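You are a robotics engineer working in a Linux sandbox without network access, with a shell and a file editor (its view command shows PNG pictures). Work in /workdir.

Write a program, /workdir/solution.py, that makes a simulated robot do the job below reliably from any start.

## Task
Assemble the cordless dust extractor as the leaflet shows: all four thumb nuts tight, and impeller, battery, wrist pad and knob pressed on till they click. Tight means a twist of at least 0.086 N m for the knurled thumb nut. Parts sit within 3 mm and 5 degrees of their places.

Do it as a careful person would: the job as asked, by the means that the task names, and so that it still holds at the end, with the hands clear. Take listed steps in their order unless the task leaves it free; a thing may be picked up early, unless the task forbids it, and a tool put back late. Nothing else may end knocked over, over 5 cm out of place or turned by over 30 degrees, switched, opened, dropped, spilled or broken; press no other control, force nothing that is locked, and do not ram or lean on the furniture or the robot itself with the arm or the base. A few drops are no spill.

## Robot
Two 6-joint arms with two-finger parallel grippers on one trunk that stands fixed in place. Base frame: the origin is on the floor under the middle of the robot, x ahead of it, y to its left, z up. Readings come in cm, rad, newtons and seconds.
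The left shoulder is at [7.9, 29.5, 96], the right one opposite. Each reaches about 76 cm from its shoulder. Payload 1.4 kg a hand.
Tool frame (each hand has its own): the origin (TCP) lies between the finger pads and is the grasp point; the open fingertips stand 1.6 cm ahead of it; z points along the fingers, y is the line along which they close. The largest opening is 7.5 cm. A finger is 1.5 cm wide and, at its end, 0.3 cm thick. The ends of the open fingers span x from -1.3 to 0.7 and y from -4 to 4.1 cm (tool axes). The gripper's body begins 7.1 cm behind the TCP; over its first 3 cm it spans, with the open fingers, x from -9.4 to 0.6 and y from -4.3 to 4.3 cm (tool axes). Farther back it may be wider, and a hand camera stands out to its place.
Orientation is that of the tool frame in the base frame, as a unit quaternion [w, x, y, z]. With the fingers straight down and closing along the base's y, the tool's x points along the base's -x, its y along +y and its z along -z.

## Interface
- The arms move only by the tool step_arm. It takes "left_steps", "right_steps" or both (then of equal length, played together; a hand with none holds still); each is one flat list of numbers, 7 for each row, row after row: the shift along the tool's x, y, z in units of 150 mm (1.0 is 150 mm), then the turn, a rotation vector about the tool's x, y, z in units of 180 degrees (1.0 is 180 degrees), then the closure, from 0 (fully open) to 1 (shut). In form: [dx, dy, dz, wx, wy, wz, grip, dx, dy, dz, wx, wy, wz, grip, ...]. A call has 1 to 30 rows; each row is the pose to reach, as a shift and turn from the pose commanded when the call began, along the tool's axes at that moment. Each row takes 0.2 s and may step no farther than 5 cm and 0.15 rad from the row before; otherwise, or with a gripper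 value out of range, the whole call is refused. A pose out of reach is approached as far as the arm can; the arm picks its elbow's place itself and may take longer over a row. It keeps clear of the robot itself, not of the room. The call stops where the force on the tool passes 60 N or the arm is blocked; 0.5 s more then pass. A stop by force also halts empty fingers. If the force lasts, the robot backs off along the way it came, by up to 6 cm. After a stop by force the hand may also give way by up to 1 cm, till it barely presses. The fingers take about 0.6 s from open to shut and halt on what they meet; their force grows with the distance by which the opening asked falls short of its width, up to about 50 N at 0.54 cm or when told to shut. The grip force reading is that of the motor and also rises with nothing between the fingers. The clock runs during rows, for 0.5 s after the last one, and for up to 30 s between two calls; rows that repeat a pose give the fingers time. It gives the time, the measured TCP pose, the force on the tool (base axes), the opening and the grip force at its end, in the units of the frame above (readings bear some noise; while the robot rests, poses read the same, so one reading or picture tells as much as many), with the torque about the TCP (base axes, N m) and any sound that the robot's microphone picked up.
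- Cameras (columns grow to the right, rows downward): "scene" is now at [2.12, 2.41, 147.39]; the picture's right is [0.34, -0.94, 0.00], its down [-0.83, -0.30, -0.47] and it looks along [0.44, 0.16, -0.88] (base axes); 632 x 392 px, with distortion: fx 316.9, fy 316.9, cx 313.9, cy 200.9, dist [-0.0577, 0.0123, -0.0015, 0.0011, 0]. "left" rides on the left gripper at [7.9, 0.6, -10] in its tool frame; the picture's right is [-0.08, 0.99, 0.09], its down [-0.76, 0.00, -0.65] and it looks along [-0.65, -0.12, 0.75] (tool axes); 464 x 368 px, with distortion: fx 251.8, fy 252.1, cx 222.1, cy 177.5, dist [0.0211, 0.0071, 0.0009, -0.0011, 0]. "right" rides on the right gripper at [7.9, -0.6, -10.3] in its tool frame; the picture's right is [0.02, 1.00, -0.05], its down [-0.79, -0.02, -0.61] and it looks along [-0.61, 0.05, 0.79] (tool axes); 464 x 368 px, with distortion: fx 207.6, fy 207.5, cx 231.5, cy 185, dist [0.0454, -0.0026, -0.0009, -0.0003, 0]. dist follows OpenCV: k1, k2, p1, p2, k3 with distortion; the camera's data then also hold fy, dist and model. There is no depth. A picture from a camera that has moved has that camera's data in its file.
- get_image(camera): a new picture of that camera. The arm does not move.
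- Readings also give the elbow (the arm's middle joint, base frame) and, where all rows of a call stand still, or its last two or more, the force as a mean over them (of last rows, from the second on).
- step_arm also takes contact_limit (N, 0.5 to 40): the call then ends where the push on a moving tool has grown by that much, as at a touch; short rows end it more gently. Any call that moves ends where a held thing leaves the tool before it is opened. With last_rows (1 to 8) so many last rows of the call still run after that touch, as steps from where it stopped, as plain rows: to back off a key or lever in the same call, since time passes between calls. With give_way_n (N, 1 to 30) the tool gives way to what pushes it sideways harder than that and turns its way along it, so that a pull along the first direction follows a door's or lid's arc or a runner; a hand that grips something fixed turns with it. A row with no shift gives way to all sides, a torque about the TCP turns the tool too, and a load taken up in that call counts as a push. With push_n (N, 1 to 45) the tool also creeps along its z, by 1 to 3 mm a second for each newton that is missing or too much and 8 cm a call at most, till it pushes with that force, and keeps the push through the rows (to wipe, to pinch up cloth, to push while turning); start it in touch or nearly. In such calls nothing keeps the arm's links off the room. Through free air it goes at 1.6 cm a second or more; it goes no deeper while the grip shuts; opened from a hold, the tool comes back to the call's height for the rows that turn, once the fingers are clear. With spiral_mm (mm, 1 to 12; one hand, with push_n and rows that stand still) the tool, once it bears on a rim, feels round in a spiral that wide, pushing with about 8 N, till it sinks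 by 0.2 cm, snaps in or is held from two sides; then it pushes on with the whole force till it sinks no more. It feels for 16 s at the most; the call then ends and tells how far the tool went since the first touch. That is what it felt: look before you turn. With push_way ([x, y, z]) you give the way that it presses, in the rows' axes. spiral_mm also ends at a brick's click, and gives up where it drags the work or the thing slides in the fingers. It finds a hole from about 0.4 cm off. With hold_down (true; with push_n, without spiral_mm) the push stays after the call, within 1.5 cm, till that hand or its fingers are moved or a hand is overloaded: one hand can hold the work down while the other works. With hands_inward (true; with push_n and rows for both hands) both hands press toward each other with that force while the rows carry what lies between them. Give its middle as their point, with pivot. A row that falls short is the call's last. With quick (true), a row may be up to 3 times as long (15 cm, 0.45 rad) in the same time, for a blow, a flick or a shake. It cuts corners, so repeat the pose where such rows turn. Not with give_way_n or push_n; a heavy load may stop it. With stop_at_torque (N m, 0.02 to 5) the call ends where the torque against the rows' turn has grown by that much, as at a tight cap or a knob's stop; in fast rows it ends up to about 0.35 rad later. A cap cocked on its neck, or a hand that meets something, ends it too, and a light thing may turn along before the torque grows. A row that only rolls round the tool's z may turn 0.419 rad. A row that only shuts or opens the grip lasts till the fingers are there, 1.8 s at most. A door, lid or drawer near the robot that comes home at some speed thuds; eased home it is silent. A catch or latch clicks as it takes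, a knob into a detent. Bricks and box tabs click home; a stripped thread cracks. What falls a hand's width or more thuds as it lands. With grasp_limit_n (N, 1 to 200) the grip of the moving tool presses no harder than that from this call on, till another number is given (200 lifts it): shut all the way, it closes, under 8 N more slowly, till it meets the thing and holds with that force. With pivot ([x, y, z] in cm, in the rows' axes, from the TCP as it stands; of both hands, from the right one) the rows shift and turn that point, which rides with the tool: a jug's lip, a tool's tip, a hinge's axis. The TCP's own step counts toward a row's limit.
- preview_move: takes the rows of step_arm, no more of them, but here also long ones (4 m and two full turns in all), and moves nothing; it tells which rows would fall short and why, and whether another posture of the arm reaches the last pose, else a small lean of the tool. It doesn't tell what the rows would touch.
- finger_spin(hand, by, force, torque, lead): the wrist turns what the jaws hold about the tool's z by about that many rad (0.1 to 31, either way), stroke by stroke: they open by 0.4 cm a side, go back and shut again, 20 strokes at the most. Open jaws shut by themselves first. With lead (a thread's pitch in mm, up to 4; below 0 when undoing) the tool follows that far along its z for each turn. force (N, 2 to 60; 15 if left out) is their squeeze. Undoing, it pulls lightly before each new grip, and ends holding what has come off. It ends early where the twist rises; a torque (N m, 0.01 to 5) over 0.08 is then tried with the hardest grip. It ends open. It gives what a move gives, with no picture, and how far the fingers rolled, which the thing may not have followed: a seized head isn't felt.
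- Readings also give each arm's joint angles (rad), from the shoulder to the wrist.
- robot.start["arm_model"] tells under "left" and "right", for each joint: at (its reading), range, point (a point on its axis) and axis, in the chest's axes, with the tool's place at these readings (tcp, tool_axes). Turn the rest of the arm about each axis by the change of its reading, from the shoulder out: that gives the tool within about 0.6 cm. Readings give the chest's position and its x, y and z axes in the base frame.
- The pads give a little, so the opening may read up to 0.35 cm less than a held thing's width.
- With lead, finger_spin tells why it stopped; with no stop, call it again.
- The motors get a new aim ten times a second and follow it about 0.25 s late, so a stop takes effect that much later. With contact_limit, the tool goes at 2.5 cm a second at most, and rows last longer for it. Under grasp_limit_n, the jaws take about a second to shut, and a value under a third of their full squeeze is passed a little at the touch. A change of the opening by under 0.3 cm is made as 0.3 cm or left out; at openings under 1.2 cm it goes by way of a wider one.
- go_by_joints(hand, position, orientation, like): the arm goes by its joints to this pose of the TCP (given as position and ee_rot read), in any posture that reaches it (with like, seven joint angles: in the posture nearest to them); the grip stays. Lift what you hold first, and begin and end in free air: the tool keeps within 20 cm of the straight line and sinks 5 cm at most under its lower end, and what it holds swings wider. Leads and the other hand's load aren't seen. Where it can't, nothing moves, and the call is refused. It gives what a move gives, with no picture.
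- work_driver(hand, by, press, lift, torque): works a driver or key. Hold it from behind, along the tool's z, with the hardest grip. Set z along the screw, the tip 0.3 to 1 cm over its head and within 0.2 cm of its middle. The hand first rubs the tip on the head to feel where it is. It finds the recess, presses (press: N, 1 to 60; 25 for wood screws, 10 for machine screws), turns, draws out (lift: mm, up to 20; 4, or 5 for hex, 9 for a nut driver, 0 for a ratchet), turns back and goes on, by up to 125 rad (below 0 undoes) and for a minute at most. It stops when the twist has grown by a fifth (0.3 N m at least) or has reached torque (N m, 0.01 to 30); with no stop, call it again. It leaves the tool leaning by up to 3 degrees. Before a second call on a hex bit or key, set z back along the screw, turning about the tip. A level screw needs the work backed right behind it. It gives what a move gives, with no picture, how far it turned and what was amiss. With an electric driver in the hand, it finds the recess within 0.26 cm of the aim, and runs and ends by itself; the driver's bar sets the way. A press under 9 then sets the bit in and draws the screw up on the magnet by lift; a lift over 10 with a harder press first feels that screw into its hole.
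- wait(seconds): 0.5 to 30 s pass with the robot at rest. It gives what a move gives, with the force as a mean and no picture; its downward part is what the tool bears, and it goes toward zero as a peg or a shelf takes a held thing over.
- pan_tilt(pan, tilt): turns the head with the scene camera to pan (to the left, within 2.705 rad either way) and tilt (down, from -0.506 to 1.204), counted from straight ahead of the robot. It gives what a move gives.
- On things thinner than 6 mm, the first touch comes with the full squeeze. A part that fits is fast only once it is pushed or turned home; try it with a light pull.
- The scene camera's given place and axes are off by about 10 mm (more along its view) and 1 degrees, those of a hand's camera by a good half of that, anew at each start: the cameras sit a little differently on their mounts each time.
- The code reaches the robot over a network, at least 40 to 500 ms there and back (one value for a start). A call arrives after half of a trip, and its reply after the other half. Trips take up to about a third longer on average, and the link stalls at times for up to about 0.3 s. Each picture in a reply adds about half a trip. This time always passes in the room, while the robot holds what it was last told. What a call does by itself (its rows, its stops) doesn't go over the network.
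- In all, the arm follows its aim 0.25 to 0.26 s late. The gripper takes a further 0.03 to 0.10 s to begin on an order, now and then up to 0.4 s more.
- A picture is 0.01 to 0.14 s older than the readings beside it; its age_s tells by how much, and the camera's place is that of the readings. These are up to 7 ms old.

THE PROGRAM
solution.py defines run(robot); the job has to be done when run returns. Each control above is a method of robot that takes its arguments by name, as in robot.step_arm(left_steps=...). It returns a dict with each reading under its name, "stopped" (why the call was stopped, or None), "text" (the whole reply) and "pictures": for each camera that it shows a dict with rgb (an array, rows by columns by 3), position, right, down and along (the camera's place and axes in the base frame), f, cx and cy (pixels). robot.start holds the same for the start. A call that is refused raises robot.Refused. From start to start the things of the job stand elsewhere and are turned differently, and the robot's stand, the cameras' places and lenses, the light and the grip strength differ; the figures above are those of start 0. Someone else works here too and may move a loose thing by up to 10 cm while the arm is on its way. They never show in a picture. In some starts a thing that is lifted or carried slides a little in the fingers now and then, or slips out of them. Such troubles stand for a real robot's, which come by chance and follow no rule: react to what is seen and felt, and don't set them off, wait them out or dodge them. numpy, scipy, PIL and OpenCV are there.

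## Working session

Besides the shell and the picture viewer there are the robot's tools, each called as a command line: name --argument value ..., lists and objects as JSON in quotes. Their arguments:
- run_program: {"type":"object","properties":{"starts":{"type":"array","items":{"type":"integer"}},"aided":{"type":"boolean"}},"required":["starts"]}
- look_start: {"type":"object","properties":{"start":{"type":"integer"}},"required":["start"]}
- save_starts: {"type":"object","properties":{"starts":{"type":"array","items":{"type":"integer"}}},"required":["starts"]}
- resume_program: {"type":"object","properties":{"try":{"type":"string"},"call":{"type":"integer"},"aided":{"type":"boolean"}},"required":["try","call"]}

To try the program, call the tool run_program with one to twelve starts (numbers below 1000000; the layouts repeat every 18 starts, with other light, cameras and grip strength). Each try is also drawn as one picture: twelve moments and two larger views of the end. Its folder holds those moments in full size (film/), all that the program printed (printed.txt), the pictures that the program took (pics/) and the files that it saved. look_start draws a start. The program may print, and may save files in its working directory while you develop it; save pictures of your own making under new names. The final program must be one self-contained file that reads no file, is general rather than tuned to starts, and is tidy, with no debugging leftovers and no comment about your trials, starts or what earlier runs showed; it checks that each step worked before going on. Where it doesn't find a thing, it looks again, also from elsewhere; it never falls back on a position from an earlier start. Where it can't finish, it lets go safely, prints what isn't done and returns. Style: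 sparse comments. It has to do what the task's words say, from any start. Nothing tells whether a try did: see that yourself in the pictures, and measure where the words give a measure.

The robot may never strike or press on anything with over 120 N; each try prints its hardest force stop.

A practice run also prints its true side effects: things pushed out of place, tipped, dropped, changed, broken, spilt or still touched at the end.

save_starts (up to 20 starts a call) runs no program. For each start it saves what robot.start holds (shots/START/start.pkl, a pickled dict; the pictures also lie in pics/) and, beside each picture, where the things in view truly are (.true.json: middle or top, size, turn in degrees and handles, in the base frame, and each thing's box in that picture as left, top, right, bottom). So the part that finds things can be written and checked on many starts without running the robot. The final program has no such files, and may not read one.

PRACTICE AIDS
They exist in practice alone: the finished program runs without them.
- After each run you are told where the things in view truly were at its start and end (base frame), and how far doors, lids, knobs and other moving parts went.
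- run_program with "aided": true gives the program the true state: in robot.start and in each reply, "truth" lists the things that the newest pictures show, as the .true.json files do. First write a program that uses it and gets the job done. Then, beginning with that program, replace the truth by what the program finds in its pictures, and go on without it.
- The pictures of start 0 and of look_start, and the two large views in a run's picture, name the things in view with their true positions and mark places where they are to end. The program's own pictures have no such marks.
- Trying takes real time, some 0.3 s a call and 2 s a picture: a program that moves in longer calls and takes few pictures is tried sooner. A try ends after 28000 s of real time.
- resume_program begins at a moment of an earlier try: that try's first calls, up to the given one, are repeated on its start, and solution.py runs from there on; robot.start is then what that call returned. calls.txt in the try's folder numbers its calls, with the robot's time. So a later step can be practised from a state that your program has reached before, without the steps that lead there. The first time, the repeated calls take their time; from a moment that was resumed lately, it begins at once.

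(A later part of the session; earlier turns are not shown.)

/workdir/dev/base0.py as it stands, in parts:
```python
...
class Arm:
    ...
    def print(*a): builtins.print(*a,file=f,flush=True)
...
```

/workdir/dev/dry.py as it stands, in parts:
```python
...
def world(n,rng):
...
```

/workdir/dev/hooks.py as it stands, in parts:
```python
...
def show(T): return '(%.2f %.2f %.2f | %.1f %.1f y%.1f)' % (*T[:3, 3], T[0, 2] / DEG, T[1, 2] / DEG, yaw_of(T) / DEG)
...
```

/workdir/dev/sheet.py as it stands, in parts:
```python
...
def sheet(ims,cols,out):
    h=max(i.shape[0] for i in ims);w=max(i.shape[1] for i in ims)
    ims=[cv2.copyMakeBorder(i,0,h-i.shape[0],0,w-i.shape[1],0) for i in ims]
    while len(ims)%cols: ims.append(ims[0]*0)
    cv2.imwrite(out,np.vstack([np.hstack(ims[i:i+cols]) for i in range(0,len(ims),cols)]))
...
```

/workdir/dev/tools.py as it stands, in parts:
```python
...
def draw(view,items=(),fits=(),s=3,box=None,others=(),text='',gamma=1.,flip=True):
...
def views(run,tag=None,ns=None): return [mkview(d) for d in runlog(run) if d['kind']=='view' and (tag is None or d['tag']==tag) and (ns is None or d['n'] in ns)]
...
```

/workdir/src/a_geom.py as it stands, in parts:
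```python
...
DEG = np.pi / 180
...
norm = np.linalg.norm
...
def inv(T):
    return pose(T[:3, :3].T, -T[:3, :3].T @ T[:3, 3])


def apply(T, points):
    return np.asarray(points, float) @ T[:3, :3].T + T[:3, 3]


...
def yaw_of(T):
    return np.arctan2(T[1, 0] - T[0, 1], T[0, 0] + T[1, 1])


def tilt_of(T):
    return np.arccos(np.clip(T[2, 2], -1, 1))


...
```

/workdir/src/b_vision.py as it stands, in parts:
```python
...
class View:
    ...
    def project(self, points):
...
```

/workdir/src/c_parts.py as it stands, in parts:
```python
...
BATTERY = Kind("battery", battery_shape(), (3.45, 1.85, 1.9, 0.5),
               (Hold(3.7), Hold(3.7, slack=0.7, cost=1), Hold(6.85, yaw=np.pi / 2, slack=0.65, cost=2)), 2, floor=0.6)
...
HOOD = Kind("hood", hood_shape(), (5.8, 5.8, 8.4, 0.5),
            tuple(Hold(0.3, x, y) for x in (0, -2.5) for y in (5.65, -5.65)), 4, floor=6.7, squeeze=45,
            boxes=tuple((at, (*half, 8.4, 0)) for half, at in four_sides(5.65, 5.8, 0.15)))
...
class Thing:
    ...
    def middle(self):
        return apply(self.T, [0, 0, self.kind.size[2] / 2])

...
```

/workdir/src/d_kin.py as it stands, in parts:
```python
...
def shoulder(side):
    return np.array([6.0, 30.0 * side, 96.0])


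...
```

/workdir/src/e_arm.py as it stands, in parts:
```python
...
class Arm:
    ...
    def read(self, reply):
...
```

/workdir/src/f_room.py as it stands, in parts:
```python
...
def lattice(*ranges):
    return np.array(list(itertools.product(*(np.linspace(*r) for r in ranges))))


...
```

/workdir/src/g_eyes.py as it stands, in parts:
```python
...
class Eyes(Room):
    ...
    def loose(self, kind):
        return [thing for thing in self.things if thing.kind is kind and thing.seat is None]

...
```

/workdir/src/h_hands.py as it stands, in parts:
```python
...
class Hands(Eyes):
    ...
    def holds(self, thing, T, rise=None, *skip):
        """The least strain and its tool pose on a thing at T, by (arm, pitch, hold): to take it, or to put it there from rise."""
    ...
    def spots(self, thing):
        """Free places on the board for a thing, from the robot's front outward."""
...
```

```bash
cd /workdir && cat > /tmp/t7.py <<'E'
import sys; sys.argv=sys.argv[:1]
exec(open('/workdir/dev/dry.py').read())
for n in range(17):
    H=world(n,None)
    for t in H.things:
        l=apply(inv(H.board.T),t.middle)
        if t.kind.small and l[2]<1 and max(abs(l[0])-14.5,abs(l[1])-39)<2.5:
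            print(n,t.kind.name[-4:],t.middle[:2].round(1),'beyond',(abs(l[:2])-[14.5,39]).max().round(2),'tilt',round(tilt_of(t.T)/DEG),'byaw',round(yaw_of(H.board.T)/DEG),'dist',[round(norm((t.middle-shoulder(s))[:2])) for s in(1,-1)])
H=world(13,None); b=H.loose(BATTERY)[0]; h=H.loose(HOOD)[0]; print(show(b.T),show(h.T),len(H.holds(b,b.T)),len(H.holds(b,b.T,None,h)),len(H.holds(h,h.T)),H.spots(h))
E
python3 /tmp/t7.py
```

```text
0 mper [34.7 -5.7] beyond 1.39 tilt 0 byaw 3 dist [46, 38]
0  nut [34.4 -2.1] beyond 1.5 tilt 90 byaw 3 dist [43, 40]
1 mper [30.8 18.6] beyond 1.8 tilt 0 byaw 0 dist [27, 55]
2 mper [31.5  6.5] beyond 1.52 tilt 0 byaw 38 dist [35, 45]
2  nut [ 53.2 -22.5] beyond 2.07 tilt 0 byaw 38 dist [71, 48]
2  nut [ 60.9 -30.6] beyond 0.93 tilt 0 byaw 38 dist [82, 55]
3 mper [47.2 35.5] beyond 1.47 tilt 0 byaw 1 dist [42, 77]
3 mper [33.3  2.1] beyond 1.22 tilt 0 byaw 1 dist [39, 42]
3  nut [ 50.5 -45.2] beyond 1.29 tilt 0 byaw 1 dist [87, 47]
4 mper [37.  41.1] beyond 0.99 tilt 0 byaw -1 dist [33, 78]
4 mper [19.3 18.6] beyond 1.53 tilt 0 byaw -1 dist [18, 50]
4 mper [19.5 14.1] beyond 1.26 tilt 0 byaw -1 dist [21, 46]
4 knob [ 18.9 -17.5] beyond 1.4 tilt 0 byaw -1 dist [49, 18]
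5  nut [ 24.4 -40.9] beyond 1.19 tilt 0 byaw -2 dist [73, 21]
7 mper [33.8  4.1] beyond 1.43 tilt 0 byaw -1 dist [38, 44]
8  nut [ 23.4 -46.5] beyond 0.98 tilt 0 byaw -7 dist [78, 24]
9  nut [22.4  5.3] beyond 1.52 tilt 90 byaw -3 dist [30, 39]
10 mper [37.2 13.2] beyond 1.83 tilt 0 byaw 5 dist [35, 53]
10 mper [37.2  8.1] beyond 2.28 tilt 0 byaw 5 dist [38, 49]
11  nut [ 24.8 -36.1] beyond 1.67 tilt 0 byaw 0 dist [69, 20]
12 mper [23.2 11.6] beyond 1.46 tilt 0 byaw -1 dist [25, 45]
12  nut [ 22.8 -18.9] beyond 1.33 tilt 0 byaw -1 dist [52, 20]
12 knob [ 22.7 -13. ] beyond 1.55 tilt 0 byaw -1 dist [46, 24]
13  nut [17.3  6.3] beyond 1.96 tilt 90 byaw 7 dist [26, 38]
14 mper [30.5 27. ] beyond 1.59 tilt 0 byaw -1 dist [25, 62]
14  nut [29.9 13.8] beyond 1.88 tilt 90 byaw -1 dist [29, 50]
15 mper [27.3 17.8] beyond 1.07 tilt 0 byaw 1 dist [25, 52]
15  nut [ 26.6 -22.3] beyond 2.32 tilt 0 byaw 1 dist [56, 22]
16  nut [ 35.3 -23.4] beyond 1.68 tilt 90 byaw 5 dist [61, 30]
16  nut [ 35.9 -38.1] beyond 2.42 tilt 0 byaw 5 dist [74, 31]
(35.80 54.10 74.00 | 0.0 -0.0 y-149.0) (36.90 43.20 75.00 | 0.0 0.0 y105.0) 0 0 64 []
```

```bash
cd /workdir && cat > /tmp/t8.py <<'E'
exec(open('/workdir/dev/tools.py').read())
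ims=[]
for run,n in(('018_start11',394),('018_start11',411),('018_start11',0)):
    v=views(run,ns=[n])[0]; x=v.d['x'][:3] if 'x' in v.d else x
    im=draw(v,s=1.3 if n else 1.22,flip=False,gamma=.5)
    s=1.3 if n else 1.22
    def dots(P,c):
        for a in v.project(P):
            if abs(a).max()<2000: cv2.circle(im,tuple(map(int,a*s)),1,c,-1)
    for z in(79,85.4): dots(lattice((15,15,1),(-58,58,59),(z,z,1))+x,(0,255,255))
    if n:
        for z in(-7.1,-8.5): dots(apply(v.tool,lattice((.6,.6,1),(-4.3,4.3,9),(z,z,1))),(0,0,255))
    ims.append(im[:478,:600])
sheet(ims,3,'/workdir/v/a.png')
E
python3 /tmp/t8.py
```

```text
(no output)
```

View /workdir/v/a.png

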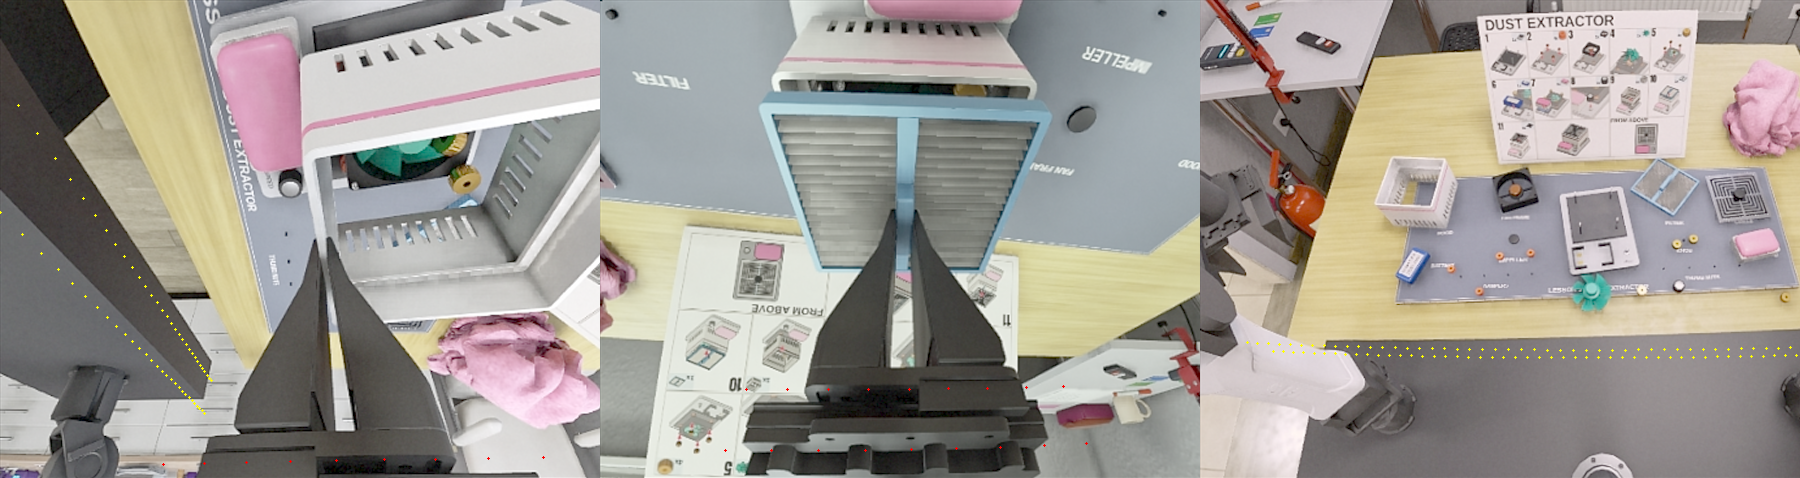

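```bash
cd /workdir && ls && wc -l src/*.py dev/*.py && cat src/a_geom.py src/c_parts.py
```

```text
dev
pics
runs
shots
solution.py
src
start0
v
   100 src/a_geom.py
   274 src/b_vision.py
   195 src/c_parts.py
   148 src/d_kin.py
   198 src/e_arm.py
   160 src/f_room.py
   292 src/g_eyes.py
   289 src/h_hands.py
   341 src/i_job.py
    14 src/z_main.py
    94 dev/base0.py
    56 dev/common.py
    58 dev/dry.py
    39 dev/e1.py
    28 dev/e2.py
     9 dev/e3.py
    23 dev/e4.py
    14 dev/e5.py
     4 dev/ed.py
    16 dev/ev_small.py
    19 dev/full.py
    54 dev/hooks.py
    17 dev/kin_check.py
    14 dev/maps.py
    43 dev/shapes.py
    20 dev/sheet.py
     7 dev/sub.py
   109 dev/tools.py
  2635 total
"""Assembles the cordless dust extractor. Lengths are in cm, poses are 4x4 matrices."""
import contextlib
import copy
import dataclasses
import functools
import itertools

import cv2
import numpy as np
from scipy.spatial import ConvexHull

DEG = np.pi / 180
UP = np.array([0.0, 0.0, 1.0])
norm = np.linalg.norm


# ---------------------------------------------------------------- geometry

def rot(vector):
    return cv2.Rodrigues(np.asarray(vector, float))[0]


def rotvec(R):
    v = np.array([R[2, 1] - R[1, 2], R[0, 2] - R[2, 0], R[1, 0] - R[0, 1]]) / 2
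    return v if v @ v < 1e-8 and np.trace(R) > 0 else cv2.Rodrigues(R)[0].ravel()


def rot_z(angle):
    return rot([0, 0, angle])


def pose(R=None, p=(0, 0, 0)):
    T = np.eye(4)
    if R is not None:
        T[:3, :3] = R
    T[:3, 3] = p
    return T


def shift(x=0.0, y=0.0, z=0.0):
    return pose(p=(x, y, z))


def spin(angle):
    return pose(rot_z(angle))


def inv(T):
    return pose(T[:3, :3].T, -T[:3, :3].T @ T[:3, 3])


def apply(T, points):
    return np.asarray(points, float) @ T[:3, :3].T + T[:3, 3]


def nudge(T, step):
    """T shifted by step[:3] and turned about its own origin by step[3:], in the outer axes."""
    return pose(rot(step[3:]) @ T[:3, :3], T[:3, 3] + step[:3])


def gap(A, B):
    """The step that nudges B onto A."""
    return np.concatenate([A[:3, 3] - B[:3, 3], rotvec(A[:3, :3] @ B[:3, :3].T)])


def yaw_of(T):
    return np.arctan2(T[1, 0] - T[0, 1], T[0, 0] + T[1, 1])


def tilt_of(T):
    return np.arccos(np.clip(T[2, 2], -1, 1))


def wrap(angle, period=2 * np.pi):
    return (angle + period / 2) % period - period / 2


def unit(v):
    return v / (norm(v, axis=-1, keepdims=True) + 1e-12)


def off_line(point, a, b):
    return norm(np.cross(point - a, unit(b - a)))


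def from_quaternion(q):
    v = np.asarray(q[1:], float)
    return rot(unit(v) * 2 * np.arctan2(norm(v), q[0]))


def to_quaternion(R):
    v = rotvec(R)
    return [float(x) for x in (np.cos(norm(v) / 2), *(unit(v) * np.sin(norm(v) / 2)))]


def spread(xy, z, tilt, yaw):
    """Information matrix of a pose from its standard deviations (cm, degrees)."""
    return np.diag(np.array([xy, xy, z, tilt * DEG, tilt * DEG, yaw * DEG]) ** -2.0)


# ---------------------------------------------------------------- the parts, each with its origin under its middle

FAN, BAY, SHAFT = (0.0, 2.6), (-2.0, -6.2), (4.6, -6.2)
DECK, PLATE, STUD_TOP, SHAFT_TOP = 1.4, 1.9, 5.95, 2.6
HOLES = [(x, y) for x in (-3.575, 3.575) for y in (-3.575, 3.575)]
STUDS = [(FAN[0] + x, FAN[1] + y) for x, y in HOLES]


def chassis_shape():
    plate = [oblong(half, half, z, FAN) for half, z in ((5.45, DECK), (5.45, 1.76), (5.33, PLATE))]
    shape = [block(6.7, 9.2, DECK - 0.01, DECK, "light", corner=0.8, step=0.35),
             block(6.6, 9.1, 0, DECK - 0.1, corner=0.8, step=1), Solid(np.vstack(plate), "dark", step=0.3)]
    for s in (1, -1):
        shape += [block(0.15, 2.2, DECK, 2.5, "dark", (BAY[0] + 3.65 * s, BAY[1])),
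                  block(0.5, 0.3, DECK, DECK + 0.02, "brass", (-4.5, BAY[1] + 0.8 * s), marking=True)]
        shape += [block(1.2, 0.15, DECK, 2.5, "dark", (BAY[0] + 2.6 * s, BAY[1] + 2.05 * t)) for t in (1, -1)]
    return shape + [drum(0.2, PLATE, STUD_TOP, at=at, n=6) for at in STUDS] + [drum(0.3, DECK, SHAFT_TOP, at=SHAFT, n=6)]


@functools.lru_cache(64)
def finger_shape(width):
    cuts = [[(x, y + width / 2, z) for x in xs for y in ys] for z, xs, ys in (
        (1.37, (-0.61, 0.64), (0, 0.276)), (-1.34, (-2.88, 0.65), (0.068, 0.758)), (-5.3, (-6.95, 0.666), (0.483, 2.41)))]
    shape = []
    for s in (1, -1):
        tip, knuckle, root = np.array(cuts) * [1, s, 1]
        shape += [Solid([*tip, *knuckle], "dark", step=0.15),
                  Solid([*knuckle, *root], "dark", keep=lambda x, y, z: (x > 0) & (z > -4.5) | (z > -2), step=0.15)]
    return shape + [block(5.2, 5.5, -10, -5.3, at=(-4.4, 0), step=5)]


def four_sides(half, length, thickness):
    """Half sizes and middles of the four sides of a square."""
    return [((thickness, length)[::s], (half * t, 0)[::s]) for s in (1, -1) for t in (1, -1)]


def frame_shape():
    shape = [block(4, 4, 0, 2.5, "dark", corner=0.48, marking=True, step=0.25), drum(1.57, 0, 0.3),
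             spot(3.76, 2.5, "mirror", n=64, step=0.4), spot(3.76, 0.01, "light", n=64, step=0.4),
             turned([(1.18, 0.75), (1.18, 1.56), (1.09, 1.65)], "orange")]
    for k in range(16):
        u = ring(1, 0, n=16)[[k - 1, k], :2]
        wall = np.vstack([u * 3.83, u * np.minimum(3.95 / abs(u).max(1), 5.4)[:, None]])
        shape.append(Solid([(*xy, z) for xy in wall for z in (0, 2.48)], step=3))
    return shape + [spot(0.24, 2.5, "dark", at) for at in HOLES]


def impeller_shape():
    blade = [(1.6, -0.58, 0.45), (1.6, 0.285, 1.63), *np.linspace((3.6, -0.3, 0.07), (3.6, 0.415, 1.6), 4)]
    blade = [(r * np.cos(a), r * np.sin(a), z + d) for r, a, z in blade for d in (-0.04, 0.04)]
    return [turned([(1.6, 0), (1.6, 1.74), (1.35, 1.94)], "teal"), drum(0.99, 1.94, 3.15, "teal", n=16),
            *(Solid(apply(spin(k * 2 * np.pi / 7), blade), "teal", step=0.25) for k in range(7))]


def nut_shape():
    return [drum(0.48, 0, 0.36, "brass", step=0.1), drum(0.87, 0.36, 1.28, "brass", keep=lambda x, y, z: z < 1.25, step=0.1),
            drum(0.84, 1.27, 1.28, "mirror"), spot(0.21, 1.28, "dark", n=32), spot(0.21, 0.01, "dark", n=24)]


def battery_shape():
    levels = [(3.4 - d, 1.81 - d, 0.49 - d, h) for d, z in ((0.42, 0), (0.12, 0.12), (0, 0.42)) for h in (z, 1.9 - z)]
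    return [rounded(levels, "blue"), patch(2.5, 1.31, 1.9, "light")]


def pad_shape():
    cushion = [(4.01, 2.39, 1.2, 2.27), (4.01, 2.39, 1.2, 2.85), (3.92, 2.29, 1.2, 3), (3.66, 2.02, 1.2, 3.3), (2.6, 1.3, 1, 3.5)]
    return [block(4.15, 2.54, 0, 2.27, "light", corner=0.4), rounded(cushion, "pink")]


def hood_shape():
    return [block(5.8, 5.8, 0, 8.4, "white", corner=0.5, marking=True, step=0.3), patch(5.5, 5.5, 8.4, "dark", corner=0.2, step=0.3),
            *(block(*half, 0, 8.38, at=at, step=1) for half, at in four_sides(5.66, 5.58, 0.12)),
            *(block(*half, 6.76, 7.23, "pink", at, marking=True, step=0.5) for half, at in four_sides(5.8, 5.2, 0.005))]


def filter_shape():
    return [block(5.4, 5.4, 0, 0.9, "sky", corner=0.35, step=0.3), block(0.4, 2, 0.9, 2.1, "sky", marking=True),
            block(0.35, 1.9, 0.9, 2.05, step=1), *(patch(2.3, 5, 0.9, "paper", (x, 0), step=0.35) for x in (2.7, -2.7))]


def grille_shape():
    def off_spokes(x, y, z):
        return np.minimum(abs(x), abs(y)) > 0.45
    rings = ((5, "dark"), (4.63, "light"), (4.31, "dark"), (3.18, "light"), (2.86, "dark"))
    return [block(5.8, 5.8, 0.74, 0.75, "mirror", corner=0.5, step=0.3), drum(1.16, 0.75, 2.03),
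            *(patch(half, half, 0.75, paint, keep=off_spokes, step=0.7) for half, paint in rings)]


@dataclasses.dataclass(frozen=True)
class Hold:
    """The fingers come down with slack to spare, their tips at (x, y) and facing yaw, and close across width."""
    width: float
    x: float = 0.0
    y: float = 0.0
    yaw: float = 0.0
    slack: float = 1.4
    cost: float = 0.0

    @property
    def opening(self):
        return self.width + self.slack

    @property
    def letting_go(self):
        return self.width + min(self.slack, 0.8)


@dataclasses.dataclass(eq=False)
class Kind:
    """size: half length, half width, height, corner radius. fold: how many ways round it fits.
    floor: how high the fingertips hold it. give: how much narrower it may read in the grip."""
    name: str
    shape: list
    size: tuple
    holds: tuple = ()
    fold: int = 24
    floor: float = 0.0
    squeeze: float = 30.0
    give: float = 0.35
    boxes: tuple = ()
    count: int = 1

    @property
    def small(self):
        return self.size[0] < 2

    @property
    def headroom(self):
        return self.size[2] - self.floor + 1.5

    @property
    def turns(self):
        return [spin(2 * np.pi * k / self.fold) for k in range(self.fold)]


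def round_holds(width):
    return Hold(width), Hold(width, slack=0.7, cost=1), Hold(width, -0.4, slack=0.8, cost=2)


def hub_holds(width):
    return tuple(Hold(width, yaw=k * 15 * DEG) for k in range(6))


CHASSIS = Kind("chassis", chassis_shape(), (6.7, 9.2, 6, 0.8), fold=1, boxes=(
    ((0, 0), (6.7, 9.2, DECK, 0.8)), (FAN, (5.45, 5.45, PLATE, 0)), (SHAFT, (0.4, 0.4, SHAFT_TOP, 0.4)),
    *(((BAY[0] + x, BAY[1]), (0.15, 2.2, 2.5, 0)) for x in (-3.65, 3.65)), *((at, (0.2, 0.2, STUD_TOP, 0.2)) for at in STUDS)))
STUD = Kind("stud", [], (0.2, 0.2, STUD_TOP, 0.2), (Hold(0.4, slack=2),), floor=3.8, squeeze=25)
DAMPER = Kind("damper", [turned([(0.6, 0.03), (0.7, 0.13), (0.7, 0.9), (0.6, 1)], "orange"), spot(0.23, 0.97, "dark", n=32)],
              (0.7, 0.7, 1, 0.7), round_holds(1.4), squeeze=13, give=0.8, count=4)
NUT = Kind("thumb nut", nut_shape(), (0.88, 0.88, 1.3, 0.88), round_holds(1.75), squeeze=20, count=4)
KNOB = Kind("knob", [turned([(1.09, 0), (1.08, 1.36), (0.96, 1.48)], "dark"), spot(0.76, 1.48, "light", n=32)],
            (1.1, 1.1, 1.5, 1.1), round_holds(2.15))
FRAME = Kind("fan frame", frame_shape(), (4, 4, 2.5, 0.5), hub_holds(2.36), 4, floor=0.45, squeeze=40)
IMPELLER = Kind("impeller", impeller_shape(), (3.6, 3.6, 3.2, 3.6), (Hold(2.0),), floor=2.1, squeeze=45,
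                boxes=(((0, 0), (3.6, 3.6, 1.7, 3.6)), ((0, 0), (1.3, 1.3, 3.2, 1.3))))
BATTERY = Kind("battery", battery_shape(), (3.45, 1.85, 1.9, 0.5),
               (Hold(3.7), Hold(3.7, slack=0.7, cost=1), Hold(6.85, yaw=np.pi / 2, slack=0.65, cost=2)), 2, floor=0.6)
PAD = Kind("wrist pad", pad_shape(), (4.15, 2.55, 3.5, 0.4), (Hold(5.1), Hold(5.1, slack=0.7, cost=1)), 2, floor=0.9)
HOOD = Kind("hood", hood_shape(), (5.8, 5.8, 8.4, 0.5),
            tuple(Hold(0.3, x, y) for x in (0, -2.5) for y in (5.65, -5.65)), 4, floor=6.7, squeeze=45,
            boxes=tuple((at, (*half, 8.4, 0)) for half, at in four_sides(5.65, 5.8, 0.15)))
FILTER = Kind("filter", filter_shape(), (5.4, 5.4, 2.2, 0.3), (Hold(0.8, yaw=np.pi / 2), Hold(4.0, slack=1, cost=2)), 2, floor=1.1,
              boxes=(((0, 0), (5.4, 5.4, 0.9, 0.3)), ((0, 0), (0.4, 2, 2.2, 0))))
GRILLE = Kind("grille", grille_shape(), (5.8, 5.8, 2.1, 0.5), hub_holds(2.3), 4, floor=0.9,
              boxes=(((0, 0), (5.8, 5.8, 0.75, 0.5)), ((0, 0), (1.2, 1.2, 2.1, 1.2))))
PEGS = [(-3.3, -17.5), *((-9.8, 12.8 + 4.57 * k) for k in range(4)), *((-9.4, -12.65 - 5.03 * k) for k in range(4))]
BOARD = Kind("board", [patch(14.36, 38.88, 0.9, "blue", step=0.5)], (14.5, 39, 0.9, 0), fold=2, boxes=(
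    ((0, 0), (14.5, 39, 0.9, 0)), ((-1.3, 17), (1.3, 1.3, 1.3, 1.3)), *((at, (0.25, 0.25, 1.7, 0.25)) for at in PEGS)))


@dataclasses.dataclass(eq=False)
class Thing:
    """T is where it lies, as seen from eye. Held by hold, it has the pose grip in the tool; fitted, seat on the chassis."""
    kind: Kind
    T: np.ndarray
    eye: np.ndarray = None
    hold: Hold = None
    grip: np.ndarray = None
    seat: np.ndarray = None
    tries: int = 0
    turned: float = 0.0
    drag: float = 0.15

    @property
    def body(self):
        return self.kind.shape, self.T

    @property
    def middle(self):
        return apply(self.T, [0, 0, self.kind.size[2] / 2])

    def fills(self, width):
        return max(self.hold.width - self.kind.give, 0.08) < width < self.hold.width + 0.3
```

```bash
cd /workdir && cat src/d_kin.py src/e_arm.py
```

```text
# ---------------------------------------------------------------- kinematics

JOINT_LOW = np.array([-2.583, -1.536, 0.36, -1.536, 0.035, -2.059])
JOINT_HIGH = np.array([3.019, 2.059, 3.054, 1.536, 3.107, 2.059])
JOINT_SQUARE = np.array([0, 0, 1, 1, 1, 0]) * np.pi / 2
LINKS = np.array([[2, 0, 0], [0, 0, 26.4], [24.5, 0, 6], [0, 0, -7.4], [0, 0, 0], [-4.4, 0, -16.63]])
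FINGERS_DOWN = np.diag([-1.0, 1.0, -1.0])


def shoulder(side):
    return np.array([6.0, 30.0 * side, 96.0])


def heading(side, point):
    return np.arctan2(*(point - shoulder(side))[1::-1])


def chain(side, q):
    """The tool's pose, and a point on and the direction of each joint's axis. side is 1 for the left arm."""
    own_axes = np.array([[0, 0, -side], [0, 1, 0], [0, 1, 0], [0, 1, 0], [side, 0, 0], [0, 0, side]], float)
    R, p, points, axes = np.eye(3), shoulder(side), [], []
    for axis, angle, link in zip(own_axes, q - JOINT_SQUARE, LINKS):
        points.append(p)
        axes.append(R @ axis)
        R = R @ rot(axis * angle)
        p = p + R @ link
    return pose(R @ FINGERS_DOWN, p), np.array(points), np.array(axes)


def forward(side, q):
    return chain(side, q)[0]


def jacobian(side, q, point=None):
    T, points, axes = chain(side, q)
    return np.c_[np.cross(axes, (T[:3, 3] if point is None else point) - points), axes].T


def inverse(side, T, margin=0.0):
    """Joint angles for a tool pose, or None where a joint would come within margin of its end."""
    M = T[:3, :3] @ FINGERS_DOWN
    wrist = T[:3, 3] - M @ LINKS[5] - shoulder(side)
    swing = np.arctan2(wrist[1], wrist[0])
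    M = rot_z(-swing) @ M
    pitch, sway, roll = np.arctan2(M[0, 2], M[2, 2]), -np.arcsin(np.clip(M[1, 2], -1, 1)), np.arctan2(M[1, 0], M[1, 1])
    out = np.hypot(*wrist[:2]) - LINKS[0, 0] - LINKS[3, 2] * np.sin(pitch)
    up = wrist[2] - LINKS[3, 2] * np.cos(pitch)
    upper, fore = norm(LINKS[1]), norm(LINKS[2])
    bend = (out * out + up * up - upper ** 2 - fore ** 2) / (2 * upper * fore)
    if abs(bend) > 1:
        return None
    bend = np.arccos(bend)
    lift = np.arctan2(out, up) - np.arctan2(fore * np.sin(bend), upper + fore * np.cos(bend))
    elbow = bend + np.arctan2(LINKS[2, 2], LINKS[2, 0])
    q = np.array([-side * swing, lift, elbow, pitch - lift - elbow + np.pi, side * sway + np.pi / 2, side * roll])
    return q if (q > JOINT_LOW + margin).all() and (q < JOINT_HIGH - margin).all() else None


def read_joints(hand, side, reply):
    """The joint angles of a reply, made finer by its tool pose."""
    q = np.delete(np.asarray(reply[hand + "_joint angles"], float), 2)
    told = pose(from_quaternion(reply[hand + "_ee_rot"]), reply[hand + "_position"])
    weight = np.repeat([1 / 0.012, 1 / 0.0007], 3)
    A = np.vstack([jacobian(side, q) * weight[:, None], np.eye(6) / 0.00033])
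    return q + np.linalg.lstsq(A, np.r_[gap(told, forward(side, q)) * weight, np.zeros(6)], rcond=None)[0]


class Calibration:
    """How an arm truly stands for its readings: its mount, joint zeros, sag, and the camera's mount."""

    USUAL = np.r_[0, 0, 0, 0, -0.01, 0, np.zeros(6), 0, 0.0012, 0.0005, 0.008, 0.015, 0.005, np.zeros(6)]
    SPREAD = np.r_[1.3, 1.3, 1.3, 0.007, 0.009, 0.015, 0.015, 0.02, 0.015, 0.04, 0.035, 0.04,
                   1e-4, 0.001, 0.001, 0.004, 0.01, 0.005, [0.6] * 3, [0.008] * 3]
    UNSTEADY = np.array([1.5, 0.9, 0.8, 1.5, 1.8, 1.8]) * 1e-3

    def __init__(self, side, mount):
        self.side, self.told_mount = side, mount
        self.x, self.cov = self.USUAL.copy(), np.diag(self.SPREAD ** 2)
        self.sightings, self.finger_fits = [], []

    @property
    def mount(self):
        return nudge(self.told_mount, self.x[18:])

    def weight(self, q):
        """The torque of the arm's own weight about each joint (N m)."""
        T, points, axes = chain(self.side, q)
        middles = np.vstack([(points[1:5] + points[2:]) / 2, apply(T, [-4, 0, -11])])
        masses = np.triu(np.tile([1.47, 0.98, 0.47, 0.4, 0.7], (6, 1)), -1)
        lever = masses @ middles - masses.sum(1)[:, None] * points
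        return 0.0981 * (lever[:, 0] * axes[:, 1] - lever[:, 1] * axes[:, 0])

    def tool(self, q):
        base = nudge(shift(*shoulder(self.side)), self.x[:6]) @ shift(*-shoulder(self.side))
        return base @ forward(self.side, q + self.x[6:12] + self.x[12:18] * self.weight(q))

    def joints(self, T, margin=0.0, rounds=2):
        """The readings at which the tool truly has the pose T, or None."""
        base = nudge(shift(*shoulder(self.side)), self.x[:6]) @ shift(*-shoulder(self.side))
        true = inverse(self.side, inv(base) @ T, -0.11)
        if true is None:
            return None
        q = true - self.x[6:12]
        for _ in range(rounds):
            q = true - self.x[6:12] - self.x[12:18] * self.weight(q)
        return q if (q > JOINT_LOW + margin).all() and (q < JOINT_HIGH - margin).all() else None

    def effect(self, q, point):
        """How a thing that the camera sees at point seems to move with each parameter."""
        def about(origin):
            return np.block([[np.eye(3), np.cross(point - origin, np.eye(3))], [np.zeros((3, 3)), np.eye(3)]])
        T, J = self.tool(q), jacobian(self.side, q, point)
        camera = about((T @ self.mount)[:3, 3]) @ np.kron(np.eye(2), T[:3, :3])
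        return np.hstack([about(shoulder(self.side)), J, J * self.weight(q), camera])

    def wobble(self, q, point):
        J = jacobian(self.side, q, point) * self.UNSTEADY
        return J @ J.T + np.diag([0.02 ** 2] * 3 + [0.001 ** 2] * 3)

    def doubt(self, q, point):
        """Covariance of where a thing at point is seen from these readings."""
        A = self.effect(q, point)
        return A @ self.cov @ A.T + self.wobble(q, point)

    def add(self, q, view, fit, known):
        """Notes that a thing whose pose is known was seen as fit."""
        cov = np.linalg.inv(fit.info / 4 + spread(3, 3, 20, 20)) + self.wobble(q, known[:3, 3])
        self.sightings.append((q, inv(view.T) @ fit.T, np.linalg.inv(cov), known))

    def solve(self, rounds=3):
        for step in range(rounds):
            H = np.diag(self.SPREAD ** -2.0)
            g = H @ (self.USUAL - self.x)
            for q, seen, info, known in self.sightings:
                T = self.tool(q) @ self.mount @ seen
                A, miss = self.effect(q, T[:3, 3]), gap(known, T)
                trust = 1 / (1 + miss @ info @ miss / 30) if step else 1
                H += trust * A.T @ info @ A
                g += trust * A.T @ info @ miss
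            for seen, info in self.finger_fits:
                T, A = self.mount @ seen, np.eye(6)
                A[:3, 3:] = np.cross(T[:3, 3] - self.mount[:3, 3], np.eye(3))
                H[18:, 18:] += A.T @ info @ A
                g[18:] += A.T @ info @ gap(np.eye(4), T)
            self.cov = np.linalg.inv(H)
            self.x = self.x + self.cov @ g


# ---------------------------------------------------------------- one arm

class Trouble(Exception):
    """A step did not go as planned."""


class Arm:
    """Drives an arm by its joints, allowing for their friction and play. q is where the links stand."""

    PLAY = np.array([2.6, 1.0, 0.3, 0.8, 1.8, 2.0]) * 1e-3
    DRAG = np.array([8, 30, 15, 17, 18, 20]) * 1e-3
    STIFFNESS = np.array([80, 80, 80, 10, 10, 10.0])

    def __init__(self, robot, hand, sounds):
        self.robot, self.hand, self.side = robot, hand, 1 if hand == "left" else -1
        self.motor = read_joints(hand, self.side, robot.start)
        self.q, self.aim = self.motor.copy(), self.motor.copy()
        self.trail = np.outer([0, 1, -1], self.DRAG)
        self.stick = self.trail.copy()
        self.width = self.opening = robot.start[hand + "_grip_width"]
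        camera = View(robot.start["pictures"].get(hand) or robot.get_image(camera=hand)["pictures"][hand]).given
        self.cal = Calibration(self.side, inv(forward(self.side, self.q)) @ camera)
        self.held, self.sounds, self.adrift, self.twist = None, sounds, False, 0.0

    @property
    def tool(self):
        return self.cal.tool(self.q)

    def read(self, reply):
        self.reply = reply  #dev
        self.motor = read_joints(self.hand, self.side, reply)
        self.q = np.clip(self.q, self.motor - self.PLAY, self.motor + self.PLAY)
        self.width = reply[self.hand + "_grip_width"]
        self.twist = reply[self.hand + "_wrist_torque"][2]
        self.sounds.append(str(reply.get("heard", "")))
        why = reply["stopped"] or next((key for key in reply if "out of reach" in key), None)
        dev_reply(self, reply)  #dev
        if why:
            self.aim, self.adrift = self.motor.copy(), True
            raise Trouble(why)

    def resync(self):
        """After a stop, gives the robot an outright pose again for later rows to count from."""
        T = forward(self.side, self.motor)
        with contextlib.suppress(self.robot.Refused):
            reply = self.robot.go_by_joints(hand=self.hand, position=T[:3, 3].tolist(), orientation=to_quaternion(T[:3, :3]),
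                                            like=np.insert(self.motor, 2, 0).tolist())
            self.aim, self.adrift = self.motor.copy(), False
            self.read(reply)

    def play(self, aims, opening=None, **options):
        """Sends the motors through these aims."""
        self.opening = self.opening if opening is None else opening
        rows, last = [], self.aim
        for aim in aims:
            step = gap(forward(self.side, aim), forward(self.side, last))
            parts = int(max(norm(step[:3]) / 4.5, norm(step[3:]) / 0.14)) + 1
            rows += [last + (aim - last) * (k + 1) / parts for k in range(parts)]
            last = aim
        for first in range(0, len(rows), 30):
            origin, steps = inv(forward(self.side, self.aim)), []
            for self.aim in rows[first:first + 30]:
                T = origin @ forward(self.side, self.aim)
                steps += [*T[:3, 3] / 15, *rotvec(T[:3, :3]) / np.pi, np.clip(1 - self.opening / 7.5, 0, 1)]
            self.read(self.robot.step_arm(**{self.hand + "_steps": [float(x) for x in steps]}, **options))

    def ease(self, aim):
        """Nears an aim ever more slowly, so that the motors do not overshoot it."""
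        self.play([aim + (self.aim - aim) * left for left in (0.5, 0.25, 0.11, 0.04, 0)])

    def relax(self):
        """Lets a push die away."""
        self.play(np.linspace(self.aim, self.motor, 3 + int(abs(self.aim - self.motor).max() / 0.015))[1:])

    def follow(self, path, opening=None, extra=0.0):
        """Leads the links along a path of joint angles, each motor aiming ahead by its friction."""
        aims, way, turn, last = [], np.zeros(6, int), self.q.copy(), self.q.copy()
        for q in path:
            now = np.where(abs(q - last) > 0.0006, np.sign(q - last), way).astype(int)
            turn = np.where(now != way, last, turn)
            way, last = now, np.where((q - last) * now > 0, q, last)
            aims.append(q + way * self.PLAY + self.trail[way, range(6)])
        before = self.motor
        self.play(np.array(aims) + extra, opening)
        ran = (abs(last - turn) > 0.02) & (abs(self.motor - before) > 0.008)
        if not np.any(extra):
            self.q = np.where(ran, self.motor - way * self.PLAY, self.q)
            lag = way * np.clip(way * (self.aim - self.motor), 0.4 * self.DRAG, 1.8 * self.DRAG)
            self.trail[way, range(6)] += 0.5 * ran * (lag - self.trail[way, range(6)])

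    def sweep(self, q0, q1, pace=4.0):
        """Rows of an even joint move in steps of up to pace cm, easing off at the end."""
        poses = [forward(self.side, q0 + (q1 - q0) * k / 6) for k in range(7)]
        steps = np.array([gap(a, b) for a, b in zip(poses[1:], poses)])
        n = int(6 * max(norm(steps[:, :3], axis=1).max(), norm(steps[:, 3:], axis=1).max() * 31) / pace) + 1
        return [q0 + (q1 - q0) * k / n for k in (*range(1, n), n - 0.4, n - 0.1, n)]

    def line(self, T, pace=2.0):
        """Rows of a straight move of the tool, as far as it can go."""
        start, path = self.tool, []
        step = gap(T, start)
        n = int(max(norm(step[:3]), 31 * norm(step[3:])) / pace) + 1
        for k in (*range(1, n), n - 0.4, n - 0.1, n):
            q = self.cal.joints(nudge(start, step * k / n), 0.02)
            if q is None:
                break
            path.append(q)
        return path or [self.q]

    def glide(self, T, opening=None, pace=2.0):
        self.follow(self.line(T, pace), opening)

    def rise(self, height, opening=None, pace=2.0):
        self.glide(shift(z=height) @ self.tool, opening, pace)

    def grip(self, opening, squeeze=200):
        self.play([self.motor] * (3 if opening else 7), opening, grasp_limit_n=float(squeeze))

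    def landing(self, goal, point):
        """For a tool point that is to land as at goal by a dip of the shoulder alone:
        the miss as things stand, and the joint steps that mend it."""
        tool = self.tool
        here = apply(tool, point)
        error = np.r_[apply(goal, point) - here, gap(goal, tool)[3:]]
        J = jacobian(self.side, self.q, apply(forward(self.side, self.q), point))
        weight = np.array([100, 100, 100, 50, 50, 150])
        steps = np.linalg.lstsq(np.vstack([J * weight[:, None], np.diag([100, 0, 1e5, 20, 20, 20])]),
                                np.r_[error * weight, np.zeros(6)], rcond=None)[0]
        return error - J[:, 1] * error[2] / J[2, 1], steps

    def height(self, goal, point):
        return (apply(self.tool, point) - apply(goal, point))[2]

    def raised(self, q, height):
        """Joint angles q with the shoulder alone lifting the tool by height."""
        return q - np.eye(6)[1] * height / norm((forward(self.side, q)[:3, 3] - shoulder(self.side))[:2])

    def undip(self, height):
        self.follow(self.sweep(self.q, self.raised(self.q, height), 1.0))

    def trim(self, goal, point, tolerance):
        """Mends the landing with the joints that move in fine steps."""
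        for attempt in range(6):
            miss, steps = self.landing(goal, point)
            say("   trim", showgap(miss), steps * 1e3)  #dev
            way = (np.sign(steps) * (abs(steps) > [0.0012, 9, 9, tolerance / 30, tolerance / 25, 0.007])).astype(int)
            near = norm(miss[:2]) < tolerance * (1 + 0.15 * attempt) and abs(miss[5]) < 0.009
            if near or not way.any() or self.height(goal, point) < 0.2:
                return
            wanted = np.where(way, self.q + steps + way * self.PLAY, self.motor)
            self.ease(wanted + self.stick[way, range(6)])
            lead = way * (self.stick[way, range(6)] + 0.6 * (wanted - self.motor))
            self.stick[way, range(6)] = way * np.clip(lead, 0.4 * self.DRAG, 1.8 * self.DRAG)

    def bearing(self, force, point):
        """How far ahead the motors must aim for a tool point to bear with this force."""
        J = jacobian(self.side, self.q, apply(forward(self.side, self.q), point))
        return J[:3].T @ force / 100 / self.STIFFNESS

    def dip(self, goal, point, force=0.0):
        """Lowers the shoulder alone till the tool point is at its goal, and bears on it."""
        step = self.landing(goal, point)[1][1] + self.bearing(-force * UP, point)[1]
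        aims = np.tile(self.motor, (5, 1))
        aims[:, 1] = self.q[1] + self.PLAY[1] + self.trail[1, 1] + step * np.array([0.25, 0.5, 0.75, 1, 1])
        self.play(aims)

    def lower(self, T, point):
        self.follow(self.line(T, 0.4), extra=self.bearing(-2 * UP, point))

    def look(self):
        reply = self.robot.get_image(camera=self.hand)
        view = View(reply["pictures"][self.hand])
        view.q, view.width = self.q.copy(), self.width
        self.place(view)  #dev
        dev_view(self, view, reply)  #dev
        return self.place(view)

    def place(self, view):
        view.tool = self.cal.tool(view.q)
        view.T = view.tool @ self.cal.mount
        view.fingers = (finger_shape(round(view.width, 2)), view.tool)
        return view

    def learn_fingers(self, view):
        """Notes where the camera sees its own fingers."""
        camera, view.T = view.T, self.cal.mount
        shape, prior = view.fingers[0], spread(0.8, 0.8, 1, 1)
        if self.cal.finger_fits:
            fit = Fit(view, shape, np.eye(4), prior)
        else:
            fit = search(view, shape, [shift(z=z) for z in (-0.7, 0, 0.7)], prior, radius=30, reaches=(10, 7, 4, 3, 2))
        if fit and fit.share > 0.5:
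            cov = np.linalg.inv(fit.info / 10 + prior) + np.linalg.inv(spread(0.03, 0.03, 0.3, 0.3))
            self.cal.finger_fits.append((inv(view.T) @ fit.T, np.linalg.inv(cov)))
        view.T = camera
        return fit
```

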